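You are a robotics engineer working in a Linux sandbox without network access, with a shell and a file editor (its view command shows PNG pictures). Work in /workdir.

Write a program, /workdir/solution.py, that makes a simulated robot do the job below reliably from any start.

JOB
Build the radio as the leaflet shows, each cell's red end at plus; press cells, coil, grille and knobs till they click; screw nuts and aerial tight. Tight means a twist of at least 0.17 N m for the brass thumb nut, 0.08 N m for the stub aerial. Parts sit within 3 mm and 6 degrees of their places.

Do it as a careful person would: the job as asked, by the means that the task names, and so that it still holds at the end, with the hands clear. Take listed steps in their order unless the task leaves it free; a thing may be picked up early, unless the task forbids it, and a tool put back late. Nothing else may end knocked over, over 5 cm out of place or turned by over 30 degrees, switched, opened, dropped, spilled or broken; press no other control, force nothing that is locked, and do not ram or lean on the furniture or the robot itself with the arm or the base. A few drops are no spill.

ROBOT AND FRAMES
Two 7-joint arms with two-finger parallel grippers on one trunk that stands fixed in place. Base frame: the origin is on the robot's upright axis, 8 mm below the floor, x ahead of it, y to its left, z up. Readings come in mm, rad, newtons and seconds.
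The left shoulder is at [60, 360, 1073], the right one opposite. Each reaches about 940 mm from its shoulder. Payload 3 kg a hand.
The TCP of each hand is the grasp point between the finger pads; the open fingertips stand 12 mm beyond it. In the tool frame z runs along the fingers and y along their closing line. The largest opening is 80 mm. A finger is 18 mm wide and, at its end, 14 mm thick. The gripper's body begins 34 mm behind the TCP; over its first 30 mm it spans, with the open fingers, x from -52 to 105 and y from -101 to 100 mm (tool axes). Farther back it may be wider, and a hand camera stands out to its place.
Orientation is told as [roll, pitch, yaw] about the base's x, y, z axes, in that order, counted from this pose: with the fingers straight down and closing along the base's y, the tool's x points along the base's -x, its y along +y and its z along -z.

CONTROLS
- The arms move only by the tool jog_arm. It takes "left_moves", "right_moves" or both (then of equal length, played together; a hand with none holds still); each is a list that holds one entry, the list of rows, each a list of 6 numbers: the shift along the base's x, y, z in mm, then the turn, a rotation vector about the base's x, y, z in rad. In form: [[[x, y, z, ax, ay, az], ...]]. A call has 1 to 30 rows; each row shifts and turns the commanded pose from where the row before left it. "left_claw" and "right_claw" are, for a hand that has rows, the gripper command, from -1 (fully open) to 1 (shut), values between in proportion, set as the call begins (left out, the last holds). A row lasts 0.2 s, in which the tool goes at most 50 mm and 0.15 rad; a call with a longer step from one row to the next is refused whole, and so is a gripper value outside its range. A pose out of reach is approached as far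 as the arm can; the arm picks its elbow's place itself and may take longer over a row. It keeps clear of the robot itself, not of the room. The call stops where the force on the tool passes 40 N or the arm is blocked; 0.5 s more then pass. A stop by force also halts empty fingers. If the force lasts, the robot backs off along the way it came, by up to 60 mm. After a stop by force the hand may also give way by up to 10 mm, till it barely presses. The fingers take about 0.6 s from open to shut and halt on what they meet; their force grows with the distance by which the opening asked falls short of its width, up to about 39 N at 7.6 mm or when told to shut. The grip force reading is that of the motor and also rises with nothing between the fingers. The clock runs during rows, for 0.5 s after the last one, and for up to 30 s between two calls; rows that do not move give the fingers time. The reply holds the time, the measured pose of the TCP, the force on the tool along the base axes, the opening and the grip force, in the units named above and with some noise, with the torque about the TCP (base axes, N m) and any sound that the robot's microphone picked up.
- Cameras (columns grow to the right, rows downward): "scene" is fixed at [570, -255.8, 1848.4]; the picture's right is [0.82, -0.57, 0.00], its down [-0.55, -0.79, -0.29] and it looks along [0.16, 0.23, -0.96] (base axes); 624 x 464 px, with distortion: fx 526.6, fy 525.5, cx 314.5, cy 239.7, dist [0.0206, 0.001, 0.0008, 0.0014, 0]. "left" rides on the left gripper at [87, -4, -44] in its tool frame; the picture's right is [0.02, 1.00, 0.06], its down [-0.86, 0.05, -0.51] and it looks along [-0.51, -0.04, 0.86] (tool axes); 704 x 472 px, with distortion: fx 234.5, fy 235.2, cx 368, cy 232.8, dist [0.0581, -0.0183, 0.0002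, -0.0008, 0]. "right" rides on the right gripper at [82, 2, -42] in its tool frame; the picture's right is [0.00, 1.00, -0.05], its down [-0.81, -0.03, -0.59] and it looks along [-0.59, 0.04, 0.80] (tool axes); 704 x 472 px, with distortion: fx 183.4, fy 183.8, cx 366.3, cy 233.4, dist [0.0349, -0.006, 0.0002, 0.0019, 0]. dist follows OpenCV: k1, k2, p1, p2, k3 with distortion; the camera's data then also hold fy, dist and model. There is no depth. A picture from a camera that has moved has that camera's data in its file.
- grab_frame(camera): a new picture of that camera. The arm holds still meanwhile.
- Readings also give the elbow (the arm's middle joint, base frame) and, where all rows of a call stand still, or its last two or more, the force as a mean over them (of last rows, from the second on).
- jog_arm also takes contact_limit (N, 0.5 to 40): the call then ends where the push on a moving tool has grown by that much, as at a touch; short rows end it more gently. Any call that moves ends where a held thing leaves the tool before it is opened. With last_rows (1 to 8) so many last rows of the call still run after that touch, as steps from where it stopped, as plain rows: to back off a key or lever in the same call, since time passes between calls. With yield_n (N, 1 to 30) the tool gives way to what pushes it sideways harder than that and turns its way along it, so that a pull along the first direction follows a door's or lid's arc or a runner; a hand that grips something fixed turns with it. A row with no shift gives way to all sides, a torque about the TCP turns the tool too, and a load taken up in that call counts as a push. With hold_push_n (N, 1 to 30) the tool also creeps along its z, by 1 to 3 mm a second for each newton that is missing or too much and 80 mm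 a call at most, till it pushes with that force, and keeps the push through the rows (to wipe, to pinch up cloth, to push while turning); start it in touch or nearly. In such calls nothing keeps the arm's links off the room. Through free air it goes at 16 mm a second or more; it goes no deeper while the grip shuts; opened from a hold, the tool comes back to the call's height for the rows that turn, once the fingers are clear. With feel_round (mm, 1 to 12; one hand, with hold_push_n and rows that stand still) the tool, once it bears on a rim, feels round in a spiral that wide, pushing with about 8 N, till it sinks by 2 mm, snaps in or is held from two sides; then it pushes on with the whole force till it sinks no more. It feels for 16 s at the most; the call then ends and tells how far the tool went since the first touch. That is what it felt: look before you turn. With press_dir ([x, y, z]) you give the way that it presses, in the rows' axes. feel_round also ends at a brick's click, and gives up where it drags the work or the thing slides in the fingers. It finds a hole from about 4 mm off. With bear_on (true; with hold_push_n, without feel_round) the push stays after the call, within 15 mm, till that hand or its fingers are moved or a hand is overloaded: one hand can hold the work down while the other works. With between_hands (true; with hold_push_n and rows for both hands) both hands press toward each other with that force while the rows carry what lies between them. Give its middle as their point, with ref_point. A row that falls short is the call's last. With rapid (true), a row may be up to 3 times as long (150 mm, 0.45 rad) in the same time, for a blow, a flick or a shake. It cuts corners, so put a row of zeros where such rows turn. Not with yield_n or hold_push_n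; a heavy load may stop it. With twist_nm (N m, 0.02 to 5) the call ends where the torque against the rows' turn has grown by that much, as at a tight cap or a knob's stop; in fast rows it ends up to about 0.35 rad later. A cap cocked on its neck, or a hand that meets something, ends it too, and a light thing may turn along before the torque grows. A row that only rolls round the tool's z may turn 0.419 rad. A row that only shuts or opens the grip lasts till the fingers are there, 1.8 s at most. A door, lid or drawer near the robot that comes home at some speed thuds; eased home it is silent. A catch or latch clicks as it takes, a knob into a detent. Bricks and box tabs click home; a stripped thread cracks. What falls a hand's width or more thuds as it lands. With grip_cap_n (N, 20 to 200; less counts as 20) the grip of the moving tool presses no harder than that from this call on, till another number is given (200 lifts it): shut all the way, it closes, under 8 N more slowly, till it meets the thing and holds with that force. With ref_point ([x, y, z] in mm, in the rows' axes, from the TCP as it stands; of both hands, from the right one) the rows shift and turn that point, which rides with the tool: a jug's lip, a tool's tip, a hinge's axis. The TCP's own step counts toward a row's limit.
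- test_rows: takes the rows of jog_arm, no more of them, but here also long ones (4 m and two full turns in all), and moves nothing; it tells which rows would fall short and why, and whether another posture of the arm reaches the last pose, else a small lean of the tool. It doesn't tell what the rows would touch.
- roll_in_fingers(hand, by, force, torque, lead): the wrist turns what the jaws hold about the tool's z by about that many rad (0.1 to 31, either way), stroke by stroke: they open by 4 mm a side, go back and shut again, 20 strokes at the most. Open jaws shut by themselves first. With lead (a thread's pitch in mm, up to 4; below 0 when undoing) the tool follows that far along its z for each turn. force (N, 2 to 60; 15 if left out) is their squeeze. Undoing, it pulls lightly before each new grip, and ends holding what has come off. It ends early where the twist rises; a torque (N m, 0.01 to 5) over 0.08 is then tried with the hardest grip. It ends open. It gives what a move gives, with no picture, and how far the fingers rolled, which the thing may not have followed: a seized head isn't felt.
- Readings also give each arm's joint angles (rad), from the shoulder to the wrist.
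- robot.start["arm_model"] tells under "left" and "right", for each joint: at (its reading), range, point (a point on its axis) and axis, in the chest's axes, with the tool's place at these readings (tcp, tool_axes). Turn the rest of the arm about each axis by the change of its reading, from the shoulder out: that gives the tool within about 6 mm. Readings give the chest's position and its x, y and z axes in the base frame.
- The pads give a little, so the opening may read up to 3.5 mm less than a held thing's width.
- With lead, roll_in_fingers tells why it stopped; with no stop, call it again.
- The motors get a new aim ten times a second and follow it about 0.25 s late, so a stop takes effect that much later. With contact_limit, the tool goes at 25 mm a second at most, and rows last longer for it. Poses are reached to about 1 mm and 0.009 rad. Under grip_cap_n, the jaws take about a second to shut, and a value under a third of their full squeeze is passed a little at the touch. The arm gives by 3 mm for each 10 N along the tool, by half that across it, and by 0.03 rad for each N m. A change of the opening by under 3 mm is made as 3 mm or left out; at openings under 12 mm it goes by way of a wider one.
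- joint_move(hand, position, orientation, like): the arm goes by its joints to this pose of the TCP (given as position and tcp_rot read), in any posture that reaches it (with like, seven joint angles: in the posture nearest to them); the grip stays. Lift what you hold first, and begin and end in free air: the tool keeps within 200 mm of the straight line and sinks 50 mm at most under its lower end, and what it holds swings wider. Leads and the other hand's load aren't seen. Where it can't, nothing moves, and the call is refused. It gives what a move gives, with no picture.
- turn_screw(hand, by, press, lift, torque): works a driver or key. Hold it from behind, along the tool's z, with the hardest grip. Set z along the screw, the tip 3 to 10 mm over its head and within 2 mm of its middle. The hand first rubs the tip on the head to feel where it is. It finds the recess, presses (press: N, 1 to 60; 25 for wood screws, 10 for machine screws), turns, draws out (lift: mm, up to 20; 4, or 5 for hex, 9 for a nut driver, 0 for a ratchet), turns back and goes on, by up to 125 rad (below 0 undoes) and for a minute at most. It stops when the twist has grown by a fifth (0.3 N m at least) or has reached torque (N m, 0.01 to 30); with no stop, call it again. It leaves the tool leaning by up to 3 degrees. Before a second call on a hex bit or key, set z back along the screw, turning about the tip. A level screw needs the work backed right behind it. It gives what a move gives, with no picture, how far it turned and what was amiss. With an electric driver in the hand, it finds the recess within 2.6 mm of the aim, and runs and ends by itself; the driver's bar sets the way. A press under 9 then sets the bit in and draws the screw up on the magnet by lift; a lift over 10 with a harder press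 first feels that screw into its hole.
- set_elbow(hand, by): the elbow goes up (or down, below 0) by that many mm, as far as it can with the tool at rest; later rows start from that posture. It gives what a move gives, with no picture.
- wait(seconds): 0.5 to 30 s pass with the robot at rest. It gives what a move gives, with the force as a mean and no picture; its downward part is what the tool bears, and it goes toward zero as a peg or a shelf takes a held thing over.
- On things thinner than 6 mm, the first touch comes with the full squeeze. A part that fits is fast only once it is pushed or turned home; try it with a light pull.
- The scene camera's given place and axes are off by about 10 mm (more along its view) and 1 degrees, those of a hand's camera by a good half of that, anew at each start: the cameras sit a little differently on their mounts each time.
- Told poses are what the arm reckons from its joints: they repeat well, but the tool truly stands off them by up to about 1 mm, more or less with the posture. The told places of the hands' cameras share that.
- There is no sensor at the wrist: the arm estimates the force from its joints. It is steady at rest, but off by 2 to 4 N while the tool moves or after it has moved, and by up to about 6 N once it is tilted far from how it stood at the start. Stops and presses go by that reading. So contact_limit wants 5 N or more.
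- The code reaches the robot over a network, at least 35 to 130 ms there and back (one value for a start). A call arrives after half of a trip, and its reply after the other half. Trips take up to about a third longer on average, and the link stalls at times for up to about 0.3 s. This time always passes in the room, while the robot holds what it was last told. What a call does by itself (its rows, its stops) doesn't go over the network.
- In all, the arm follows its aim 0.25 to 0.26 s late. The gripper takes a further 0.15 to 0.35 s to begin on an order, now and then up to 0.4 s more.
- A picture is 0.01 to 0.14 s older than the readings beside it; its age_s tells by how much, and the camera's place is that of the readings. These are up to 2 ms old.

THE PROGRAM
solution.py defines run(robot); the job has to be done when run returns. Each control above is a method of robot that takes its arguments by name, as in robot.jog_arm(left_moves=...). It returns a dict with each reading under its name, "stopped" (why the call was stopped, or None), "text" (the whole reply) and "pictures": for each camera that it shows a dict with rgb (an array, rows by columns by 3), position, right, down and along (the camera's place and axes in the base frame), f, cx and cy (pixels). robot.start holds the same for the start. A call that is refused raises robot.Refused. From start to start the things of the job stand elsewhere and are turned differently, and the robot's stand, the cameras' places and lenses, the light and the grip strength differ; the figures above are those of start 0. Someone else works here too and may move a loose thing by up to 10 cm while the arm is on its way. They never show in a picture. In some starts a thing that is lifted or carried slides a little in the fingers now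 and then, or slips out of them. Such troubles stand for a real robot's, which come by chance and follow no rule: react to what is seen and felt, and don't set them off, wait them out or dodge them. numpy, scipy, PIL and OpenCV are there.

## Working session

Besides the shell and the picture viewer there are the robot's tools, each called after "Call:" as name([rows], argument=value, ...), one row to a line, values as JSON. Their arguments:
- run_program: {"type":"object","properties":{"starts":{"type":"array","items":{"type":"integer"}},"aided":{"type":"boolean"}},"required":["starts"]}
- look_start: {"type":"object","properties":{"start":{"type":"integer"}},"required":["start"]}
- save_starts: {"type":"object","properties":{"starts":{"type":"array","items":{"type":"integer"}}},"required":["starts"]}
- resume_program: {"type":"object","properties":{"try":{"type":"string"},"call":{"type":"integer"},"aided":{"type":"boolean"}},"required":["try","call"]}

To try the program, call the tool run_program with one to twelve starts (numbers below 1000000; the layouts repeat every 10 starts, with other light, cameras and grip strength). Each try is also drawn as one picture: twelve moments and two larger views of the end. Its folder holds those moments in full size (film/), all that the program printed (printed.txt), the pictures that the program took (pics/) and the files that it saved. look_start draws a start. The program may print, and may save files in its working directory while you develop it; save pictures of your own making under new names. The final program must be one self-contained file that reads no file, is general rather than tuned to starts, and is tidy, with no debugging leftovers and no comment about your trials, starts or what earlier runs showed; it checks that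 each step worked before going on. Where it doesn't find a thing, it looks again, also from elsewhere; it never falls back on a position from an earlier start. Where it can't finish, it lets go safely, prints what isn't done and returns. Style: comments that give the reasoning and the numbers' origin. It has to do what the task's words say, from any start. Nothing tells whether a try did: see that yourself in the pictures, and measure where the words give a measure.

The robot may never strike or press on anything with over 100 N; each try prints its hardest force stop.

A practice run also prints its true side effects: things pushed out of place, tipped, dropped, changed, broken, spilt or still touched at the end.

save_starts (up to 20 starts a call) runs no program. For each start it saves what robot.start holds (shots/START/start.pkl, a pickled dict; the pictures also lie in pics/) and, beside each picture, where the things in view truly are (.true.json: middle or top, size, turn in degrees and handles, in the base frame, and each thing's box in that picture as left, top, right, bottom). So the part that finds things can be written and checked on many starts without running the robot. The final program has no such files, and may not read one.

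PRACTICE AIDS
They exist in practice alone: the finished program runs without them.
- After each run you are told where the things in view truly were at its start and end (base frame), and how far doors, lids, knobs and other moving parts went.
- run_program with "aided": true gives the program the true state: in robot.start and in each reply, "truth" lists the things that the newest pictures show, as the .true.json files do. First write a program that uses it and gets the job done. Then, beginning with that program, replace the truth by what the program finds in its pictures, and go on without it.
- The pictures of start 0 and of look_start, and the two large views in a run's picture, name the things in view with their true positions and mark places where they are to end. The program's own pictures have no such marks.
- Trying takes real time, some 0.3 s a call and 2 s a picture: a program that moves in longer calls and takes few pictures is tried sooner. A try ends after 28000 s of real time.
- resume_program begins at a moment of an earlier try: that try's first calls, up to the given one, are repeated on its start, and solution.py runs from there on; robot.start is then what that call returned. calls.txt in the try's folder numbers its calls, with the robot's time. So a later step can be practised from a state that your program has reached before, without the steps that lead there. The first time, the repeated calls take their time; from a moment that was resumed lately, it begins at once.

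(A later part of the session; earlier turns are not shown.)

```bash
cd /workdir && cat src/p7_job.py src/p8_build.py
```

```text
# ---------------------------------------------------------------- setting up the bench

# (place, lean) for the left hand; the right mirrors it.
OVERVIEW = (((600, 285, 970), -0.25), ((770, 270, 980), 0), ((620, 40, 1000), 0))
# What one overview doesn't show is looked for from other places: (shift, heading).
OTHER_PLACES = (((0, 0, 0), 0.0), ((-30, -70, -50), 0.5), ((30, 60, -60), -0.5))
LID = RIM + FACE + 0.6  # the front shell's face over the back shell's underside
# The leaflet's steps: the part and its seat in the back shell; the heights over that seat, felt
# by touch, at which it first meets its guides and at which it rests in them; what makes it fast.
Step = collections.namedtuple("Step", "kind seat entry rests finish")
STEPS = (
    [Step("coil", flat(*COIL_AT, 19.6), 10, 1.5, "press")]
    + [Step("cell", flat(CELL_X, y, 20.7), 13, 6.6, "press") for y in CELL_ROWS]
    + [Step("choke", flat(*CHOKE_AT, 4.3), 7, 0, None), Step("speaker", flat(*SPEAKER_AT, 12), 5, 0, None)]
    + [Step(kind, flat(*SHAFTS[kind], 7.5), 8, 0, None) for kind in ("green board", "blue board")]
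    + [Step("front", flat(0, 0, RIM + 0.6), 42, 0, None)]
    + [Step("nut", flat(*post, LID + 0.3), 13, 7, "screw") for post in POSTS]
    + [Step("grille", flat(*SPEAKER_AT, LID - 2.5), 4, 1.2, "press")]
    + [Step(knob, flat(*SHAFTS[board], LID + 1.5), 13, 1.2, "press")
       for knob, board in (("red knob", "blue board"), ("white knob", "green board"))]
    + [Step("aerial", flat(*AERIAL_AT, LID + 2), 8, 3, "screw")]
)
# The fingers pinch the back shell's wall at one of these places to draw it along.
WALL_GRIPS = ([((x, y, 20.5), LENGTHWISE, 3.6) for x in (-70, -40, -10, 20, 45, 75) for y in (-68.2, 68.2)]
              + [((x, 0, 20.5), CROSSWISE, 3.6) for x in (-118.2, 118.2)])


def seat_turns(kind):
    """The turns about its upright that leave a part as it was."""
    return ALL_ROUND if OUTLINES[kind].is_round else LENGTHWISE if kind in ("coil", "choke") else (0,)


def between(start, end, count):
    """Level poses from start to end."""
    turn = wrap(yaw_of(end) - yaw_of(start))
    return [flat(*(start[:3, 3] + share * (end[:3, 3] - start[:3, 3])), yaw_of(start) + share * turn)
            for share in np.linspace(0, 1, count)]


class Workshop(Hands):
    """Finds the kit and brings the two shells within reach."""

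    def __init__(self, robot):
        super().__init__(robot)
        self.todo = list(STEPS)

    @property
    def back(self):
        return self.bench.things[0]

    @property
    def cover(self):
        """The shell by which the radio shows."""
        return next((thing for thing in self.bench.things if thing.kind == "front" and thing.fitted), self.back)

    def on_radio(self):
        return self.back.pose

    # ---- getting to know the bench

    def overview(self, round_):
        shift, heading = OTHER_PLACES[round_ % len(OTHER_PLACES)]
        return {hand: [self.look_from(hand, tool_pose(np.add(place, shift) * (1, side, 1), heading * side, lean))
                       for place, lean in OVERVIEW] for hand, side in SIDE.items()}

    def survey(self, round_):
        """Finds the back shell, calibrates both cameras on it, and then finds the other parts."""
        bench, views = self.bench, self.overview(round_)
        for hand in SIDE:
            bench.learn_colour(views[hand])
        every = views["left"] + views["right"]
        shells = dict.fromkeys(SIDE, self.find_shell(every, "back", 0))
        for hand in ("right", "left"):
            shells[hand], close = self.learn_lens(hand, views[hand][-1], shells["right"])
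        # The arms' readings differ by about 1 mm; the shell gives them a common frame.
        middle = (shells["left"][:3, 3] + shells["right"][:3, 3]) / 2
        if length(shells["left"][:3, 3] - middle) > 3:
            raise Trouble("the two hands see the back shell in different places")
        shell = flat(*middle, yaw_of(shells["left"]))
        self.todo = [self.towards_plus(step, close, shells["left"]) for step in self.todo]
        for hand in SIDE:
            self.arms.rebase(hand, shells[hand][:3, 3] - middle, views[hand])
        bench.level, bench.things = middle[2], [Thing("back", shell)]
        bench.review(every)
        bench.map_ground(every)
        if bench.missing():
            self.take_stock(1)

    def find_shell(self, views, kind, height):
        """The pose of a shell that stands this high over the bench."""
        poses = Ground(views, *WORK_AREA, self.bench.level + height, 8).likely_poses(kind, 1)
        if not poses:
            raise Trouble(f"the {kind} shell isn't to be seen")
        return poses[0]

    def learn_lens(self, hand, overview, shell):
        """Calibrates a hand's camera on the back shell. Returns the shell's pose and the views."""
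        views, lens = [overview] + self.look_round(hand, shell[:3, 3]), self.arms.lenses[hand]
        for _ in range(3):
            mount, shell, support = calibrate(views, shell)
            lens.mount = lens.mount @ mount
        if support < 0.6:  # a true fit finds about 0.8 of the edges
            lens.mount = np.eye(4)
            raise Trouble(f"the {hand} camera's pictures of the back shell don't agree")
        return shell, views

    @staticmethod
    def towards_plus(step, views, shell):
        """Turns a cell's seat so that its red end lies at the label's plus, which stands on red."""
        if step.kind != "cell":
            return step
        field = np.array([(x, y, FLOOR - step.seat[2, 3]) for x in range(3, 15) for y in range(-6, 7)])
        seats = [step.seat @ flat(0, 0, 0, turn) for turn in LENGTHWISE]
        reds = [sum(shows(view.paints_at(apply(shell @ seat, field)), "red").sum() for view in views)
                for seat in seats]
        return step._replace(seat=seats[int(np.argmax(reds))])

    def take_stock(self, round_):
        """Looks over the whole bench again, after something wasn't as expected."""
        bench, views = self.bench, sum(self.overview(round_).values(), [])
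        if "front" not in bench.missing():  # else it may have fallen onto the radio and hide it
            self.find_radio(views)
        # From afar, a part on its side can pass for an upright one, so each find is looked at closely.
        finds = bench.review(views)
        for thing in finds:
            bench.things.remove(thing)
        for kind in bench.missing():
            places = [np.r_[thing.place[:2], bench.level] for thing in finds if thing.kind == kind]
            places += [bench.last_seen[kind]] if kind in bench.last_seen else []
            self.find_at(kind, itertools.chain(places, bench.stray_patches(views, kind, 2)))
        bench.map_ground(views)

    def find_radio(self, views):
        try:
            self.measure_radio(views, 6)
        except Trouble:
            cover = self.cover
            pose = self.find_shell(views, cover.kind, cover.place[2] - self.bench.level)
            # Nobody turns it half round, so of its two ways the one nearer the last is taken.
            yaw = yaw_of(cover.pose) + wrap(yaw_of(pose) - yaw_of(cover.pose), np.pi)
            self.back.put(flat(*pose[:2, 3], self.back.place[2], yaw))
            self.measure_radio(views, 12)
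        self.bench.found_again(self.back)

    def measure_radio(self, views, reach):
        """Measures where the radio stands, by whichever shell is on top."""
        cover = self.cover
        pose, support = fit_model(self.bench.furnish(views), cover.solids, cover.pose, (reach, reach, 0, reach / 150),
                                  (reach, reach, 0.5, reach / 150), cover)
        if support < 0.45 * self.bench.strictness["back"]:
            self.bench.last_seen.setdefault("back", self.back.place)
            raise Trouble("the radio isn't where it was")
        self.back.put(pose @ inv(cover.pose) @ self.back.pose)

    # ---- bringing the shells within reach

    def in_the_way(self, shell, goal):
        """The loose things that the shell would sweep on its way to goal."""
        sweep = between(shell.pose, goal, 6)[1:]
        loose = [thing for thing in self.bench.things if thing is not shell and not thing.carrier]
        return [thing for thing in loose if length(thing.place - goal[:3, 3]) < 500 and
                min(gap(shell.kind, pose, footprint(thing.kind, thing.pose)).min() for pose in sweep) <
                min(12, gap(shell.kind, shell.pose, footprint(thing.kind, thing.pose)).min() - 1)]

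    def clear_the_way(self, shell, goals, cost, grips):
        """Picks the best goal for a shell and moves small parts out of its way.

        Returns the goal and the best of grips(goal) to draw the shell there.
        """
        def total(goal):
            if cost(goal) == np.inf or self.bench.bare_round(footprint(shell.kind, goal)).min() < 10:
                return np.inf
            things = self.in_the_way(shell, goal)
            return (cost(goal) + length(goal[:3, 3] - shell.place) / 150
                    + sum(np.inf if thing.outline.radius > 100 else 1.5 for thing in things))

        totals = [total(goal) for goal in goals]
        for goal in [goals[i] for i in np.argsort(totals) if totals[i] < np.inf]:
            if np.array_equal(goal, shell.pose):
                return goal, None
            things = self.in_the_way(shell, goal)
            grip = self.sliding_grip(shell, goal, grips(goal), things)
            if grip:
                # The hand needs its way free as well; a speaker's outline is about as wide as the fingers.
                sweep = [entry for pose in between(shell.pose, goal, 6)
                         for entry in ((shell.kind, pose), ("speaker", pose @ grip.local))]
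                for thing in things:
                    self.shift(thing, self.serving_grips(thing, goal if shell is self.back else self.back.pose), sweep)
                grip = self.sliding_grip(shell, goal, grips(goal), [])
            if grip:
                return goal, grip
        raise Trouble(f"the {shell.kind} shell can't be drawn within reach")

    def serving_grips(self, thing, radio):
        """The grips that reach the next place of such a part, with the radio at this pose."""
        seat = next(step.seat for step in self.todo if step.kind == thing.kind)
        seats, grips = [radio @ seat @ flat(0, 0, 0, turn) for turn in seat_turns(thing.kind)], fitting_grips(thing.kind)
        return [grip for grip in grips if any(in_reach(grip.hand, seat @ grip.local) for seat in seats)] or grips

    def reach_cost(self, radio, spare=10):
        """Counts the places that only the hand on the far side from their part reaches, with some mm to spare."""
        cost = 0
        for step in self.todo:
            tool = tool_pose(apply(radio @ step.seat, GRIPS[step.kind][0][0]), 0)
            hands = [hand for hand in SIDE if stretch_of(hand, tool) < EASY_STRETCH - spare]
            parts = self.bench.loose(step.kind)
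            served = any(stretch_of(hand, tool_pose(part.place, 0)) < EASY_STRETCH or part.place[1] * SIDE[hand] > 0
                         for hand in hands for part in parts) or not parts
            cost += np.inf if not hands or step.kind == "front" and not served else 0 if served else 1.5
        return cost

    def place_radio(self):
        """Draws the back shell to where the hands reach all its places with the fingers down."""
        back = self.back
        square = yaw_of(back.pose) - wrap(yaw_of(back.pose) - np.pi / 2, np.pi)
        goals = [back.pose] + [flat(x, y, back.place[2], yaw) for x in range(590, 730, 12)
                               for y in range(-90, 91, 15) for yaw in (yaw_of(back.pose), square)]
        grips = [grip for hand in SIDE for grip in grips_for(hand, WALL_GRIPS)]
        goal, grip = self.clear_the_way(back, goals, self.reach_cost, lambda _: grips)
        if grip:
            self.pinch(back, grip)
            start, tool = back.pose, self.arms.aim[grip.hand]
            self.go(grip.hand, goal @ inv(start) @ tool, step=10, swing=0.05)
            back.put(goal)
            self.arms.set_opening(grip.hand, PLAY)
            self.go(grip.hand, raised(self.arms.aim[grip.hand], 60))
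            self.measure_radio([self.bench.look(grip.hand)], 8)

    def sliding_grip(self, shell, goal, grips, gone):
        """The grip that suits the whole way. Drawn from beside its middle, a shell would swing round."""
        riding = [thing for thing in self.bench.things if thing.fitted and shell is self.back]
        cloud, others = self.bench.cloud(*gone), self.bench.cloud(shell, *riding, *gone)
        way = goal[:3, 3] - shell.place

        def cost(grip):
            lever = abs(np.cross(way, (shell.pose @ grip.local)[:3, 3] - shell.place)[2]) / (length(way) + 10)
            return lever / 12 + self.taking_cost(grip, shell.pose, cloud, FULL_STRETCH) + sum(
                self.taking_cost(grip, pose, others, FULL_STRETCH) for pose in between(shell.pose, goal, 4)[1:])

        return cheapest(grips, cost)[0]

    def draw_front(self, front, later):
        """Draws the front shell to where one of the later grips reaches it, with the fingertips on its face."""
        def grips(goal):
            # The fingertips bear 30 mm ahead of the middle, so that the shell trails straight.
            ahead = 30 * unit(inv(front.pose)[:3, :3] @ (goal[:3, 3] - front.place))
            ways = [((ahead[0], min(ahead[1], -15), FACE + TIP + 8), ALL_ROUND, 40)]
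            return [grip for hand in SIDE for grip in grips_for(hand, ways, (0, 0.3, -0.3, -0.55, -0.8))]

        def cost(goal):
            return 0 if any(in_reach(grip.hand, goal @ grip.local, EASY_STRETCH - 14) for grip in later) else np.inf

        goals = [frame((x, y, 0)) @ front.pose for x in range(-265, 1, 15) for y in range(-90, 151, 20)]
        goal, grip = self.clear_the_way(front, goals, cost, grips)
        hand, arms = grip.hand, self.arms
        self.approach(front, grip)
        self.go(hand, front.pose @ grip.local)
        if not self.lower(hand, 14):
            raise Trouble("the fingertips found no front shell under them")
        start = arms.aim[hand]
        self.go(hand, frame(goal[:3, 3] - front.place) @ start, step=8, hold_push_n=6, press_dir=[0, 0, -1])
        front.put(frame(np.r_[arms.pose(hand)[:2, 3] - start[:2, 3], 0]) @ front.pose)
        self.go(hand, raised(arms.aim[hand], 90))
        if not self.bench.refit([self.bench.look(hand)], front, 20):
            self.lose(front)


# ---------------------------------------------------------------- building

# A part that doesn't go in is lifted and tried again a little aside, since rubbing it round
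# would drag the light radio along. The tightest holes leave about 0.7 mm of play.
ASIDE = [np.zeros(3)] * 2 + [radius * np.array([np.cos(angle), np.sin(angle), 0])
                             for radius in (0.9, 1.8) for angle in np.arange(5) * 0.8 * np.pi + radius]
PITCH = 1.0  # of both threads
# What counts as tight (N m), and the twist asked for: well over that, as the arm only estimates it.
TWISTS = {"nut": (0.17, 0.3), "aerial": (0.08, 0.13)}
ATTEMPTS = 12


class Builder(Workshop):
    """Builds the radio, step by step."""

    # ---- taking up a part

    def seating(self, step, grip, cloud):
        """The best of the part's equal poses in its seat for this grip, and its cost."""
        lift = 0 if step.finish == "screw" else step.rests
        return cheapest([step.seat @ flat(0, 0, 0, turn) for turn in seat_turns(step.kind)], lambda seat: self.cost(
            grip.hand, raised(self.back.pose @ seat @ grip.local, lift), grip.width + 2, cloud))

    def plan(self, step, thing):
        """The best grip that serves both to take and to fit the part, its cost, and all that serve to fit it."""
        cloud, options = self.bench.cloud(thing), []
        for hand in SIDE:
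            grips = grips_for(hand, GRIPS[step.kind])
            # A round part can be seated with any heading, whichever it was taken with.
            seats = [self.seating(step, grip, cloud)[1] for grip in (grips[:1] if thing.outline.is_round else grips)]
            options += [(grip, cost) for grip, cost in zip(grips, itertools.cycle(seats)) if cost < np.inf]
        best, cost = cheapest(options, lambda option: option[1] + self.taking_cost(option[0], thing.pose, cloud))
        # A part with hardly room for the fingers beside it is better moved first.
        return best[0] if best and cost - best[1] < 8 else None, cost, [grip for grip, _ in options]

    def choose(self, step):
        """A part for this step and a grip, after bringing the part to where it can be taken."""
        for _ in range(6):
            parts = self.bench.loose(step.kind)
            if not parts:
                raise Trouble(f"the {step.kind} isn't to be seen")
            # Whatever has fallen is stood on the bench first, since it may lie in the way.
            fallen = [thing for thing in self.bench.things[1:] if not thing.fitted and self.bench.is_tumbled(thing)]
            if fallen:
                self.shift(fallen[0], self.serving_grips(fallen[0], self.back.pose))
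                continue
            thing, grip, _, later = min(((thing, *self.plan(step, thing)) for thing in parts), key=lambda plan: plan[2])
            if grip:
                return thing, grip
            if not later or step.kind == "front" and self.reach_cost(self.back.pose, 0) == np.inf:
                self.place_radio()
            elif step.kind == "front":
                self.draw_front(thing, later)
            else:
                self.shift(thing, later)
        raise Trouble(f"the {step.kind} can't be taken where it lies")

    def check_inside(self, hand):
        """Before the radio is shut, checks that the parts that merely lie in it are still in their places."""
        views = [self.look_from(hand, tool_pose(self.back.place + UP * 150, bearing(hand, self.back.place) + turn))
                 for turn in (-0.7, 0.7)]
        self.measure_radio(views, 5)
        for thing in [thing for thing in self.bench.things if thing.fitted and not thing.fitted.finish]:
            seat = thing.local
            if not self.measure_seated(views, thing, seat, 0) or self.height_over(thing, seat) > 2.5:
                self.todo.insert(0, thing.fitted)
                self.lose(thing)
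            thing.local = seat

    def already_in(self, step):
        """A part that rests in this step's guides, as after a slip right over them, and a grip for it."""
        for thing, turn in itertools.product(self.bench.loose(step.kind), seat_turns(step.kind)):
            off = inv(self.back.pose @ step.seat @ flat(0, 0, 0, turn)) @ thing.pose
            askew = tilt_of(off) if thing.outline.is_round else length(turn_between(np.eye(4), off))
            # So far down a stud, a part is on the thread however it looks, and can't be lifted off.
            slack = 3 if step.finish == "screw" else 1
            if length(off[:2, 3]) < 2 * slack and off[2, 3] < step.rests + 2 and askew < 0.07 * slack:
                seat = step.seat @ flat(0, 0, 0, turn)
                pose, cloud = raised(self.back.pose @ seat, max(0, off[2, 3])), self.bench.cloud(thing)
                grip, _ = cheapest(fitting_grips(step.kind),
                                   lambda grip: self.cost(grip.hand, pose @ grip.local, grip.width, cloud))
                if not grip:
                    raise Trouble(f"no hand reaches the {step.kind} in its place")
                thing.put(pose, self.on_radio)
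                return thing, grip, seat
        return None

    # ---- putting it in

    def height_over(self, thing, seat):
        return thing.place[2] - (self.back.pose @ seat)[2, 3]

    def insert(self, step, thing, hand, seat):
        """Lowers the held part until it rests in its guides."""
        arms = self.arms
        for aside in ASIDE:
            self.travel(hand, raised(self.back.pose @ seat @ inv(thing.local), step.entry + slide_of(step.kind)))
            view = self.bench.look(hand)
            self.check_hold(hand, view)
            if step.kind != "front":  # that hides the radio, which was measured just before
                self.measure_radio([view], 4)
            goal = frame(aside + UP * (step.entry + 2.5)) @ self.back.pose @ seat @ inv(thing.local)
            self.go(hand, goal, step=6)
            arms.settle(hand, goal)
            self.lower(hand, step.entry - step.rests + 4)
            self.push(hand, 6)
            if step.finish == "screw":
                # Turned back a little under a push, a thread's mouth settles onto the stud.
                turns = [arms.aim[hand] @ frame(turn=(0, 0, -angle)) for angle in (0.13, 0.26, 0.39, 0.26, 0.13, 0, 0, 0)]
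                arms.jog(hand, turns, hold_push_n=9, press_dir=[0, 0, -1])
            # Heights are known to about 1 mm, and a part that has missed its guides stands 4 mm higher.
            if self.height_over(thing, seat) < step.rests + 2.3 and not self.has_slipped(hand):
                return
            self.go(hand, raised(arms.aim[hand], step.entry + 6 - min(self.height_over(thing, seat), step.entry)), step=6)
        raise Trouble(f"the {step.kind} doesn't go into its place")

    def press(self, thing, hand):
        """Presses the part with the shut fingertips, ever harder, until it is heard to snap home."""
        arms, top = self.arms, thing.outline.middle[2] + thing.outline.height / 2
        above = tool_pose(thing.place + UP * (top + TIP + 6), heading_of(arms.aim[hand]))
        self.go(hand, raised(arms.aim[hand], above[2, 3] - arms.aim[hand][2, 3]), above, step=10)
        if not arms.snaps:
            arms.set_opening(hand, 0)
            self.lower(hand, 20)
        # Push fits take 5 to about 25 N. The force reading may be 4 N off, so the last steps go on
        # past the control's 30 N by the arm's give, about 2.5 N each.
        for force in (12, 18, 24, 30, None, None):
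            if not arms.snaps and force:
                self.push(hand, force, rows=8)
            elif not arms.snaps:
                self.push(hand, 30, rows=3)
                arms.jog(hand, [raised(arms.aim[hand], -3)] * 3)
        if not arms.snaps:
            raise Trouble(f"the {thing.kind} doesn't click")

    def screw(self, thing, hand, seat, grip):
        """Turns the part down its thread until it is tight."""
        arms, (tight, twist) = self.arms, TWISTS[thing.kind]
        heading, before = heading_of(arms.aim[hand]), self.height_over(thing, seat)
        self.held[hand] = None
        thing.put(thing.pose, self.on_radio)
        # Under a light squeeze the pads slide round the thin aerial before the twist is felt, so it grows each time.
        for squeeze in range(22, 60, 5):
            # The hand follows the pitch blindly, so it is given no more turns than leave the fingertips free.
            turns = np.clip(self.height_over(thing, seat) / PITCH + 1, 1.5, 3)
            stop = arms.roll(hand, by=float(2 * np.pi * turns), lead=PITCH, force=squeeze, torque=twist)
            self.go(hand, tool_pose(arms.aim[hand][:3, 3], heading))
            view = self.bench.look(hand)
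            self.measure_radio([view], 3)
            if not self.measure_seated([view], thing, seat, max(0, self.height_over(thing, seat) - turns * PITCH / 2)):
                self.lose(thing)
            height = self.height_over(thing, seat)
            reached = re.search(r"at about ([\d.]+) N m", stop)
            if height < 2 and ("torque asked" in stop or reached and float(reached[1]) > 1.3 * tight):
                return
            if height > 2 and height > before - 0.7:
                raise Trouble(f"the {thing.kind} doesn't run down its thread")
            before = height
            goal = tool_pose(thing.place + UP * grip.local[2, 3], heading)
            self.go(hand, goal)
            arms.settle(hand, goal)
        raise Trouble(f"the {thing.kind} doesn't get tight")

    def measure_seated(self, views, thing, seat, height):
        """Measures how high a part stands in its seat, beginning at height. Returns whether it is there."""
        tip = 1e-6 if thing.outline.is_round else 0.01
        pose, support = fit_model(views, thing.solids, raised(self.back.pose @ seat, height), (0, 0, 4),
                                  (0.5, 0.5, 4, tip), thing)
        there = support > 0.35 * self.bench.strictness[thing.kind]
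        if there:
            thing.put(pose, self.on_radio)
        return there

    def bring(self, step):
        """Takes a part for this step and lowers it into its guides."""
        thing, grip = self.choose(step)
        if step.kind == "front":
            self.check_inside(grip.hand)
        seat, _ = self.seating(step, grip, self.bench.cloud(thing))
        if seat is None:
            raise Trouble(f"the hand doesn't reach the place of the {step.kind}")
        self.take(thing, grip)
        self.arms.snaps = 0
        self.insert(step, thing, grip.hand, seat)
        if step.finish != "screw":
            self.release(grip.hand, 4 if step.kind == "cell" else 6, self.on_radio)  # the cells lie close together
        return thing, grip, seat

    def fit(self, step):
        found = self.already_in(step)
        thing, grip, seat = found or self.bring(step)
        hand = grip.hand
        if found:
            (self.take if step.finish == "screw" else self.approach)(thing, grip)
        if step.finish == "screw":
            self.screw(thing, hand, seat, grip)
        elif step.finish == "press":
            self.press(thing, hand)
        self.go(hand, within_reach(hand, raised(self.arms.aim[hand], 65), FULL_STRETCH))
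        if not step.finish and (not self.measure_seated([self.bench.look(hand)], thing, seat, 0)
                                or self.height_over(thing, seat) > 2.5):
            self.lose(thing)
        thing.put(self.back.pose @ seat, self.on_radio)
        thing.fitted, self.arms.snaps = step, 0

    # ---- the whole job

    def let_go(self):
        """Puts down what the hands hold and lifts them clear."""
        for hand in SIDE:
            if self.held[hand] and not self.has_slipped(hand):
                with contextlib.suppress(Trouble):
                    self.put_back(hand)
            thing = self.held[hand]
            if thing:
                if not self.has_slipped(hand):  # it is left on whatever lies under it
                    depth = heights_of(thing.kind, thing.pose).min() - self.bench.level + 2
                    self.arms.move(hand, raised(self.arms.aim[hand], -depth), step=4, contact_limit=6)
                self.release(hand, PLAY)
                # The hand runs on by some 45 mm before a slip is noticed.
                self.bench.strike_off(thing, 45 * unit(self.home.get(thing.kind, thing.pose)[:3, 3] - thing.place))
            if self.arms.aim[hand][2, 3] < self.bench.level + 130:
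                if self.arms.state[hand + "_grip_force"] > 10:
                    self.arms.set_opening(hand, self.arms.opening(hand) + 6)
                lift = self.bench.level + 130 - self.arms.aim[hand][2, 3]
                self.arms.move(hand, within_reach(hand, raised(self.arms.aim[hand], lift), FULL_STRETCH), step=20)

    def attempt(self, action):
        """Tries an action several times, clearing up and looking again in between."""
        for round_ in range(ATTEMPTS):
            try:
                if round_:
                    self.let_go()
                if round_ and self.bench.things:
                    self.take_stock(round_ - 1)
                return action(round_)
            except (Trouble, self.arms.robot.Refused) as trouble:
                print(f"Trying again: {trouble}.")
        raise Trouble("no attempt worked")

    def build(self):
        self.attempt(self.survey)
        self.attempt(lambda _: self.place_radio())
        while self.todo:
            self.attempt(lambda _: self.fit(self.todo[0]))
            self.todo.pop(0)


def run(robot):
    builder = Builder(robot)
    for part in (builder.build, builder.let_go, lambda: [builder.park(hand) for hand in SIDE]):
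        try:
            part()
        except (Trouble, robot.Refused) as trouble:
            print(f"Given up: {trouble}.")
    print("Not fitted: " + ", ".join(step.kind for step in builder.todo) if builder.todo else "The radio is built.")
```

```bash
cd /workdir && cat src/p5_bench.py src/p2_models.py
```

```text
# ---------------------------------------------------------------- what lies on the bench

KIT = ["back", "front", "coil", "cell", "cell", "choke", "speaker", "blue board", "green board",
       "nut", "nut", "grille", "red knob", "white knob", "aerial"]
WORK_AREA = np.array([(440, -520), (1040, 460)])  # all that the arms can get at
USUAL_LEVEL = 731.0  # only a first guess at the bench's height, good to about 10 mm
# True parts fit with a quality of 0.4 to 0.9, in the hand's shadow with as little as 0.25; an empty
# place gives less than 0.15. A front shell that was moved lengthwise still shows half its edges.
SURE, BEYOND_DOUBT, STILL_THERE, FRONT_THERE = 0.33, 0.45, 0.2, 0.55


class Trouble(Exception):
    """A step didn't work out."""


def clearance(solids, pose, points, cap=20.0):
    """How far these solids stay from the points, up to cap."""
    reach = max(length(solid.middle) + solid.radius for solid in solids) + cap
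    local, least = apply(inv(pose), points[np.abs(points - pose[:3, 3]).max(1) < reach]), cap
    for solid in solids:
        near = local[np.sum((local - solid.middle) ** 2, 1) < (solid.radius + least) ** 2]
        if len(near):
            least = min(least, solid.distance(near).min())
    return least


def gap(kind, pose, points):
    """How far the points lie from a part's outline, seen from above."""
    outline = OUTLINES[kind]
    local = np.abs(apply(inv(flat(*pose[:3, 3], yaw_of(pose))), points)[:, :2])
    if outline.is_round:
        return length(local) - outline.size[0]
    return length(np.maximum(local - outline.size, 0)) + np.minimum((local - outline.size).max(1), 0)


def footprint(kind, pose):
    """Points along a part's outline."""
    return apply(pose, OUTLINES[kind].rim(0, 8)[0])


def closed(mask, width):
    """The mask with the gaps under this many cells wide filled in."""
    padded = np.pad(mask, width).astype(np.uint8)
    return cv2.morphologyEx(padded, cv2.MORPH_CLOSE, np.ones((width, width)))[width:-width, width:-width] > 0


def nearest_views(views, kind, pose, key=None):
    """The three nearest of the views in which nothing hides the middle of the part's top."""
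    top = np.array([[*apply(pose, OUTLINES[kind].middle)[:2], heights_of(kind, pose).max()]])
    return sorted((view for view in views if view.sees(top, key)[0]),
                  key=lambda view: length(view.camera[:3, 3] - top[0]))[:3]


class Thing:
    """A part of the kit. It lies on the bench, or rides on a hand or on the back shell."""

    def __init__(self, kind, pose):
        self.kind, self.solids, self.outline = kind, MODELS[kind], OUTLINES[kind]
        self.local, self.carrier = pose, None
        self.fitted = None  # the step that it has been used for

    @property
    def pose(self):
        return self.carrier() @ self.local if self.carrier else self.local

    @property
    def place(self):
        return self.pose[:3, 3]

    def put(self, pose, carrier=None):
        self.local, self.carrier = inv(carrier()) @ pose if carrier else pose, carrier


class Bench:
    """Keeps track of the things by the hands' cameras."""

    def __init__(self, arms):
        self.arms, self.things, self.level = arms, [], USUAL_LEVEL
        self.ground, self.bare, self.clutter = None, None, np.zeros((0, 3))
        self.last_seen = {}  # for each kind, where such a part went missing
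        self.searched = collections.defaultdict(list)  # and where else it has been looked for since
        self.strictness = collections.defaultdict(lambda: 1.0)  # and which share of the usual quality is asked of it

    def loose(self, kind):
        return [thing for thing in self.things if thing.kind == kind and not thing.fitted]

    def is_tumbled(self, thing):
        """Whether the thing lies otherwise than upright on the bench."""
        return tilt_of(thing.pose) > 0.08 or thing.place[2] - REST.get(thing.kind, 0) > self.level + 3

    def strike_off(self, thing, shift=0):
        self.things.remove(thing)
        self.last_seen[thing.kind] = np.r_[(thing.place + shift)[:2], self.level]

    def found_again(self, thing):
        """A thing that turns up just where it was missed shows poorly there, so less is asked of it next time."""
        self.searched[thing.kind].clear()
        if thing.kind in self.last_seen:
            unmoved = length((thing.place - self.last_seen.pop(thing.kind))[:2]) < 3
            self.strictness[thing.kind] = max(0.5, 0.7 * self.strictness[thing.kind]) if unmoved else 1.0

    def cloud(self, *but):
        """Points on all the things."""
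        return np.vstack([np.zeros((0, 3))] + [apply(thing.pose, skin_of(thing.kind))
                                               for thing in self.things if thing not in but])

    def look(self, hand):
        return self.furnish([self.arms.look(hand)])[0]

    def furnish(self, views):
        """Tells the views what stands in the way."""
        for view in views:
            view.others = [(thing, thing.solids, thing.pose) for thing in self.things]
        return views

    def learn_colour(self, views):
        """The bench fills most of the work area, so the median there is its colour."""
        points = np.array([(x, y, self.level) for x in range(570, 930, 6) for y in range(-380, 380, 6)])
        views[0].lens.bench_colour = np.median(np.vstack(
            [view.sample(view.project(points[view.sees(points)])) for view in views]), 0)

    def search(self, views, kinds, area=WORK_AREA):
        """Looks for a part for each entry of kinds where no known thing lies. Returns what it found."""
        found, grounds = [], {step: Ground(views, *area, self.level, step) for step in (3, 8)}
        for kind in sorted(set(kinds)):
            ground = grounds[8 if OUTLINES[kind].radius > 100 else 3]
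            free = np.ones(ground.points.shape[:2], bool)
            for thing in self.things:
                if not thing.carrier:
                    free &= gap(thing.kind, thing.pose, ground.points.reshape(-1, 3)).reshape(free.shape) > 3
            for pose in ground.likely_poses(kind, kinds.count(kind) + 3, free):
                for _ in range(2):  # colours tell the turn only roughly, so a second fit starts from the first
                    pose, quality = examine(nearest_views(views, kind, pose), kind, pose, ground.step + 2, flips=True)
                    found.append((kind, pose, quality))
        wanted, taken = list(kinds), []
        for kind, pose, quality in sorted(found, key=lambda entry: -entry[2]):
            apart = all(gap(thing.kind, thing.pose, pose[None, :3, 3])[0] > 3 for thing in taken)
            if quality > SURE and kind in wanted and apart:
                wanted.remove(kind)
                taken.append(Thing(kind, pose))
        return taken

    def refit(self, views, thing, reach):
        """Measures a thing again where it should be. Returns whether it is there."""
        if self.is_tumbled(thing):
            pose, quality = examine_tumbled(views, thing.kind, thing.pose, 0, thing)
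        else:
            pose, quality = examine(views, thing.kind, thing.pose, reach, thing)
        there = quality > (FRONT_THERE if thing.kind == "front" else STILL_THERE) * self.strictness[thing.kind]
        if there:
            thing.put(pose, thing.carrier)
        return there

    def check_side(self, views, thing):
        """Checks that a squat part on the bench, which can rest on its head too, lies the way up that was thought."""
        def judged(pose):
            turn = 1e-6 if thing.outline.is_round else 0.1
            pose, support = fit_model(views, thing.solids, pose, (4, 4, 0, 0), (4, 4, 0.1, turn), thing)
            return pose, support * colour_fit(views, thing.kind, pose, thing)

        on_bench = heights_of(thing.kind, thing.pose).min() < self.level + 3
        if thing.kind in SQUAT and on_bench and abs(thing.pose[2, 2]) > 0.99:
            upright = flat(*thing.place[:2], self.level, yaw_of(thing.pose))
            fits = [judged(upright), judged(upright @ frame(UP * thing.outline.height, (np.pi, 0, 0)))]
            (_, quality), (other, rival) = fits if thing.pose[2, 2] > 0 else fits[::-1]
            if rival > max(0.45, quality + 0.1):  # the true side fits better by 0.15 or more
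                thing.put(other)
                raise Trouble(f"the {thing.kind} lies the other way up")

    def best_tumbled(self, views, kind, poses):
        """The best fit from any of these poses, or from their look-alikes, and its quality."""
        def judged(pose, reach):
            pose, quality = examine_tumbled(views, kind, pose, reach)
            skin = apply(pose, skin_of(kind))
            footing = min([skin[:, 2].min() - self.level] + [clearance(thing.solids, thing.pose, skin) for thing in self.things])
            # A part rests on something. Fitted the wrong way up, it floats or sinks in by 3 mm or more;
            # no hollow that the models leave out is deeper than 7 mm.
            likely = np.interp(footing, (-10, -7, -3.5, -1.7, 1.7, 3.5, 20), (0, 0.65, 0.65, 1, 1, 0.65, 0.3))
            return pose, quality * likely * (1 - 0.02 * tilt_of(pose))

        def best(starts):
            return max((judged(pose, 5) for pose in starts), key=lambda fit: fit[1])[0]

        middle = frame(OUTLINES[kind].middle)
        pose = best(poses) @ middle
        turns = np.vstack([np.zeros(3), np.pi * np.eye(3), np.pi / 2 * UP])
        return judged(best([pose @ frame(turn=turn) @ inv(middle) for turn in turns]), 2)

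    def review(self, views):
        """Strikes off the loose things that the views don't show in their places, and finds what is missing.

        Returns the things newly found.
        """
        for thing in [thing for thing in self.things if not thing.carrier and thing.kind != "back"]:
            near = nearest_views(self.furnish(views), thing.kind, thing.pose, thing)
            if near and not self.refit(near, thing, 4):
                self.strike_off(thing)
        known = len(self.things)
        # The front shell comes first, since it hides much and small parts could be taken for its holes.
        for kinds in (KIT[1:2], KIT[2:]):
            wanted = [kind for kind in self.missing() if kind in kinds]
            if wanted:
                self.things += self.search(self.furnish(views), wanted)
        return self.things[known:]

    def stray_patches(self, views, kind, count):
        """Yields new places where most of a part's colours show that no known thing accounts for."""
        points = self.ground.points.reshape(-1, 3)
        score = np.max([np.mean([paint_votes(view, kind, points + UP * height) == 3 for view in self.furnish(views)], 0)
                        for height in (10, 30, 55, 60 + OUTLINES[kind].height / 2)], (0, 1)) ** 2
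        blur = functools.partial(cv2.GaussianBlur, score.reshape(self.bare.shape), (0, 0))
        width = OUTLINES[kind].radius / self.ground.step / 2
        score = (blur(width) - blur(3 * width) + 0.01).ravel() * self.over_bench(points)
        if kind in self.last_seen:  # it seldom gets far
            score /= 1 + (length(points - self.last_seen[kind]) / 170) ** 3
        for _ in range(count):
            for place in self.searched[kind]:
                score[length(points - place) < 70] = -1
            self.searched[kind].append(points[score.argmax()])
            yield self.searched[kind][-1]

    def missing(self):
        return list((collections.Counter(KIT) - collections.Counter(thing.kind for thing in self.things)).elements())

    def map_ground(self, views):
        """Notes where the bench is bare, and where other things (the leaflet, tools) stand."""
        ground = self.ground = Ground(views, *WORK_AREA, self.level, 5)
        points, shape = ground.points.reshape(-1, 3), ground.points.shape[:2]
        bare = ground.share("bench", 0) > 0.3
        for thing in self.things:
            # A part also hides a strip of the bench beside it.
            bare |= gap(thing.kind, thing.pose, points).reshape(shape) < (28 if thing.kind == "front" else 12)
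        # Floor and leaflet have the colour of the bench's scuffs, but no bench all round them.
        bare |= closed(bare, 15) & (ground.share("bench", 0) + ground.share("scuff", 0) > 0.3)
        bare = cv2.medianBlur(bare.astype(np.uint8), 3)
        # Specks on the floor or the next table aren't bench: that is the one large patch.
        _, patches, stats, _ = cv2.connectedComponentsWithStats(bare, connectivity=4)
        self.bare = patches == 1 + stats[1:, cv2.CC_STAT_AREA].argmax()
        # What lies behind the bench's front edge and isn't bare is taken to rise as steeply as
        # the leaflet, which leans back by 20 degrees.
        covered = np.maximum.accumulate(self.bare, 0) & ~self.bare
        depth = cv2.distanceTransform(covered.astype(np.uint8), cv2.DIST_L2, 3) * ground.step
        self.clutter = ground.points[covered] + np.outer(np.minimum(20 + 2.7 * depth[covered], 250), UP)

    def over_bench(self, points):
        """Whether points lie over the bench; a missing part may have left a gap of up to 95 mm in the map."""
        return self.bare_round(points, 19) > 0

    def bare_round(self, points, gaps=1):
        """How far the bare bench reaches round each point, over gaps of so many cells."""
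        bare = np.pad(closed(self.bare, gaps), 1).astype(np.uint8)
        depth = cv2.distanceTransform(bare, cv2.DIST_L2, 3) * self.ground.step
        cells = np.round((points[:, :2] - WORK_AREA[0]) / self.ground.step).astype(int) + 1
        return depth[tuple(np.clip(cells, 0, np.array(depth.shape) - 1).T)]


# ---------------------------------------------------------------- the parts
# Shapes were measured from close pictures, to about 0.2 mm. Each part's frame has its origin
# in the middle of its underside (cell and coil: on the axis). The shells' x runs along the
# long side from the speaker to the choke, their y toward the coil.

POSTS = ((-102, -52), (102, 52))
SHAFTS = {"blue board": (12, -36), "green board": (78, -36)}
PEG_SPAN = {"blue board": 17, "green board": 22}
CELL_ROWS = (43, 8)
CELL_X, COIL_AT, SPEAKER_AT, CHOKE_AT, AERIAL_AT = 20, (-62, 50), (-62, 0), (90, 12), (-100, 50)
FLOOR, RIM, FACE = 4.0, 15.0, 28.4  # back shell's floor and rim; front shell's face over its edge
DIAL = box(20, 20, 94, 24, FACE, 43.4)


def back_shell():
    solids = [box(0, 0, 240, 140, 0, FLOOR, "brown")]
    solids += [box(0, y, 240, 3.6, FLOOR, RIM, "brown", "t") for y in (-68.2, 68.2)]
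    solids += [box(x, 0, 3.6, 133, FLOOR, RIM, "brown", "t") for x in (-118.2, 118.2)]
    for post in POSTS:
        solids += [disc(*post, 12, FLOOR, 41, "brown", "s"), disc(*post, 5.8, 41, 57, None, "s")]
    for name, (x, y) in SHAFTS.items():
        solids += [box(x, y, 51.8, 35.8, FLOOR, 7, (None, name.split()[0]), "t")]
        solids += [disc(x + side * PEG_SPAN[name], y + 12, 4, 7, 15, None, "s") for side in (-1, 1)]
    corners = list(itertools.product((-1, 1), repeat=2))
    for y in CELL_ROWS:
        solids += [box(CELL_X, y, 29, 13, FLOOR, FLOOR + 0.3, None, "t")]  # the minus and plus label
        solids += [box(CELL_X + side * 34.4, y, 2.2, 10, FLOOR, 23.7, None, "t") for side in (-1, 1)]
        solids += [box(CELL_X + a * 19.5, y + b * 10.9, 6, 3, FLOOR, 20, None, "t") for a, b in corners]
    x, y = COIL_AT
    solids += [box(x + side * 27.9, y, 2.2, 10, FLOOR, 22.2, None, "t") for side in (-1, 1)]
    solids += [box(x + a * 15.6, y + b * 9.9, 6, 3, FLOOR, 19, None, "t") for a, b in corners]
    solids += [disc(*SPEAKER_AT, 35.5, FLOOR, 16.3, None, "s"), disc(*SPEAKER_AT, 29.7, 16.3, 16.4, None, "t")]
    solids += [box(*CHOKE_AT, 35.3, 31.2, FLOOR, 10.7, None, "t"), box(*CHOKE_AT, 30.2, 26.1, 10.7, 10.8, None, "t")]
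    return solids


def front_shell():
    solids = [box(0, 0, 240, 140, 0, FACE, (None, "cream"), "tsf"),
              DIAL, box(20, 20, 90, 20, 43.4, 43.5, None, "t")]  # the dial's scale
    holes = [(*SPEAKER_AT, 46.7)] + [(*at, 7.3) for at in POSTS] + [(*at, 9.3) for at in SHAFTS.values()]
    solids += [disc(x, y, width, FACE, FACE + 0.1, None, "n") for x, y, width in holes]
    return solids + [disc(*AERIAL_AT, 18.2, FACE, 29.4, None, "t"), disc(*AERIAL_AT, 5, 29.4, 38, None, "s")]


def board(name):
    return [box(0, 0, 56, 40, 0, 1.6, name.split()[0], "t"), box(0, 0, 17.8, 17.8, 1.6, 21.2, None, "ts"),
            disc(0, 0, 8.5, 21.2, 24), disc(0, 0, 6, 24, 50, None, "s"),
            disc(20, -11, 8, 1.6, 9, None, "ts"), box(-19.5, -12.3, 10.5, 7, 1.6, 4.3, None, "t")] + [
                disc(side * PEG_SPAN[name], 12, 5.1, 1.6, 1.7, None, "n") for side in (-1, 1)]


MODELS = {
    "back": back_shell(),
    "front": front_shell(),
    "coil": [rod(-19, 19, 15.5, "copper", "s"), rod(-26, -19, 10, None, "sf"), rod(19, 26, 10, None, "st")],
    "cell": [rod(-31.9, 21.5, 17.9, "purple", "sf"), rod(21.5, 31.2, 17.7, "red", "stf")],
    "choke": [box(0, 0, 27.5, 23.5, 0, 22.8, ("grey", None), "tsf"), box(0, 0, 17, 23, 22.8, 25.8, (None, "orange"), "t")],
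    "speaker": [disc(0, 0, 27, 0, 10.5, "black", "tsf"), disc(0, 0, (26, 56), 10.5, 19.4),
                disc(0, 0, 56, 19.4, 28.7, None, "tsf"), disc(0, 0, 50.4, 28.7, 28.8, "black", "t")],
    "blue board": board("blue board"),
    "green board": board("green board"),
    "nut": [socket(7.7), disc(0, 0, 14, 0, 4, "brass", "tf"), disc(0, 0, 24.6, 4, 14.6, "brass", "tsf"),
            disc(0, 0, 6.3, 14.6, 14.7, None, "t")],
    "grille": [disc(0, 0, 45, 0, 5.6, "black", "f"), disc(0, 0, 55.4, 5.6, 14.4, "black", "tsf")],
    "red knob": [socket(8.6), disc(0, 0, (24.5, 20.4), 0, 17.6, "red", "tsf")],
    "white knob": [socket(8.6), disc(0, 0, (32.4, 28.2), 0, 17.6, ("whitish", "pale"), "tsf")],
    "aerial": [disc(0, 0, 22.8, 0, 15.3, None, "tsf"), disc(0, 0, (22, 13), 15.3, 18.5),
               disc(0, 0, 11.3, 18.5, 63, "black", "sf"), disc(0, 0, 12.6, 63, 69, "black", "ts")],
}
REST = {"coil": 7.5, "cell": 8.5}  # the two rods, and the height of their axes over the bench
FLIPPED = ("front", "blue board", "green board")  # these look much alike when turned half round
SQUAT = ("choke", "speaker", "nut", "grille", "red knob", "white knob")
# One simple body round each part, for planning.
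OUTLINES = {
    "back": box(0, 0, 240, 140, 0, 57), "front": box(0, 0, 240, 140, 0, 44),
    "coil": box(0, 0, 52, 15.5, -7.5, 7.5), "cell": box(0, 0, 65, 18, -8.5, 8.5), "choke": box(0, 0, 28, 24, 0, 26),
    "blue board": box(0, 0, 56, 40, 0, 50), "green board": box(0, 0, 56, 40, 0, 50),
    "speaker": disc(0, 0, 56, 0, 29), "grille": disc(0, 0, 56, 0, 16), "nut": disc(0, 0, 25, 0, 15),
    "red knob": disc(0, 0, 24.5, 0, 18), "white knob": disc(0, 0, 32.4, 0, 18), "aerial": disc(0, 0, 23, 0, 70),
}


@functools.cache
def skin_of(kind):
    return np.vstack([solid.face_points(3 if solid.radius < 60 else 5)[0] for solid in MODELS[kind]])


def heights_of(kind, pose):
    """How high the points of a part's skin lie."""
    return skin_of(kind) @ pose[2, :3] + pose[2, 3]


@functools.cache
def gripper(opening):
    """The hand in the tool frame: its body, then the fingers, which slant outward over the pads."""
    solids = [box(0, 0, 40, 202, -50, -34), box(0, 0, 60, 202, -105, -50), box(-37, 0, 33, 32, -84, -44)]
    for side in (-1, 1):
        solids += [box(0, side * (opening / 2 + (inner + outer) / 2), 18, outer - inner, *span)
                   for inner, outer, span in ((0, 14.5, (-6, 12)), (3, 20, (-14, -6)), (7, 26.5, (-34, -14)))]
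    return solids


def whole_hand(opening):
    """The same with camera and wrist, which the camera itself never sees."""
    return [box(96, 0, 40, 40, -85, -45), disc(0, 0, 100, -260, -105)] + gripper(round(opening))
```

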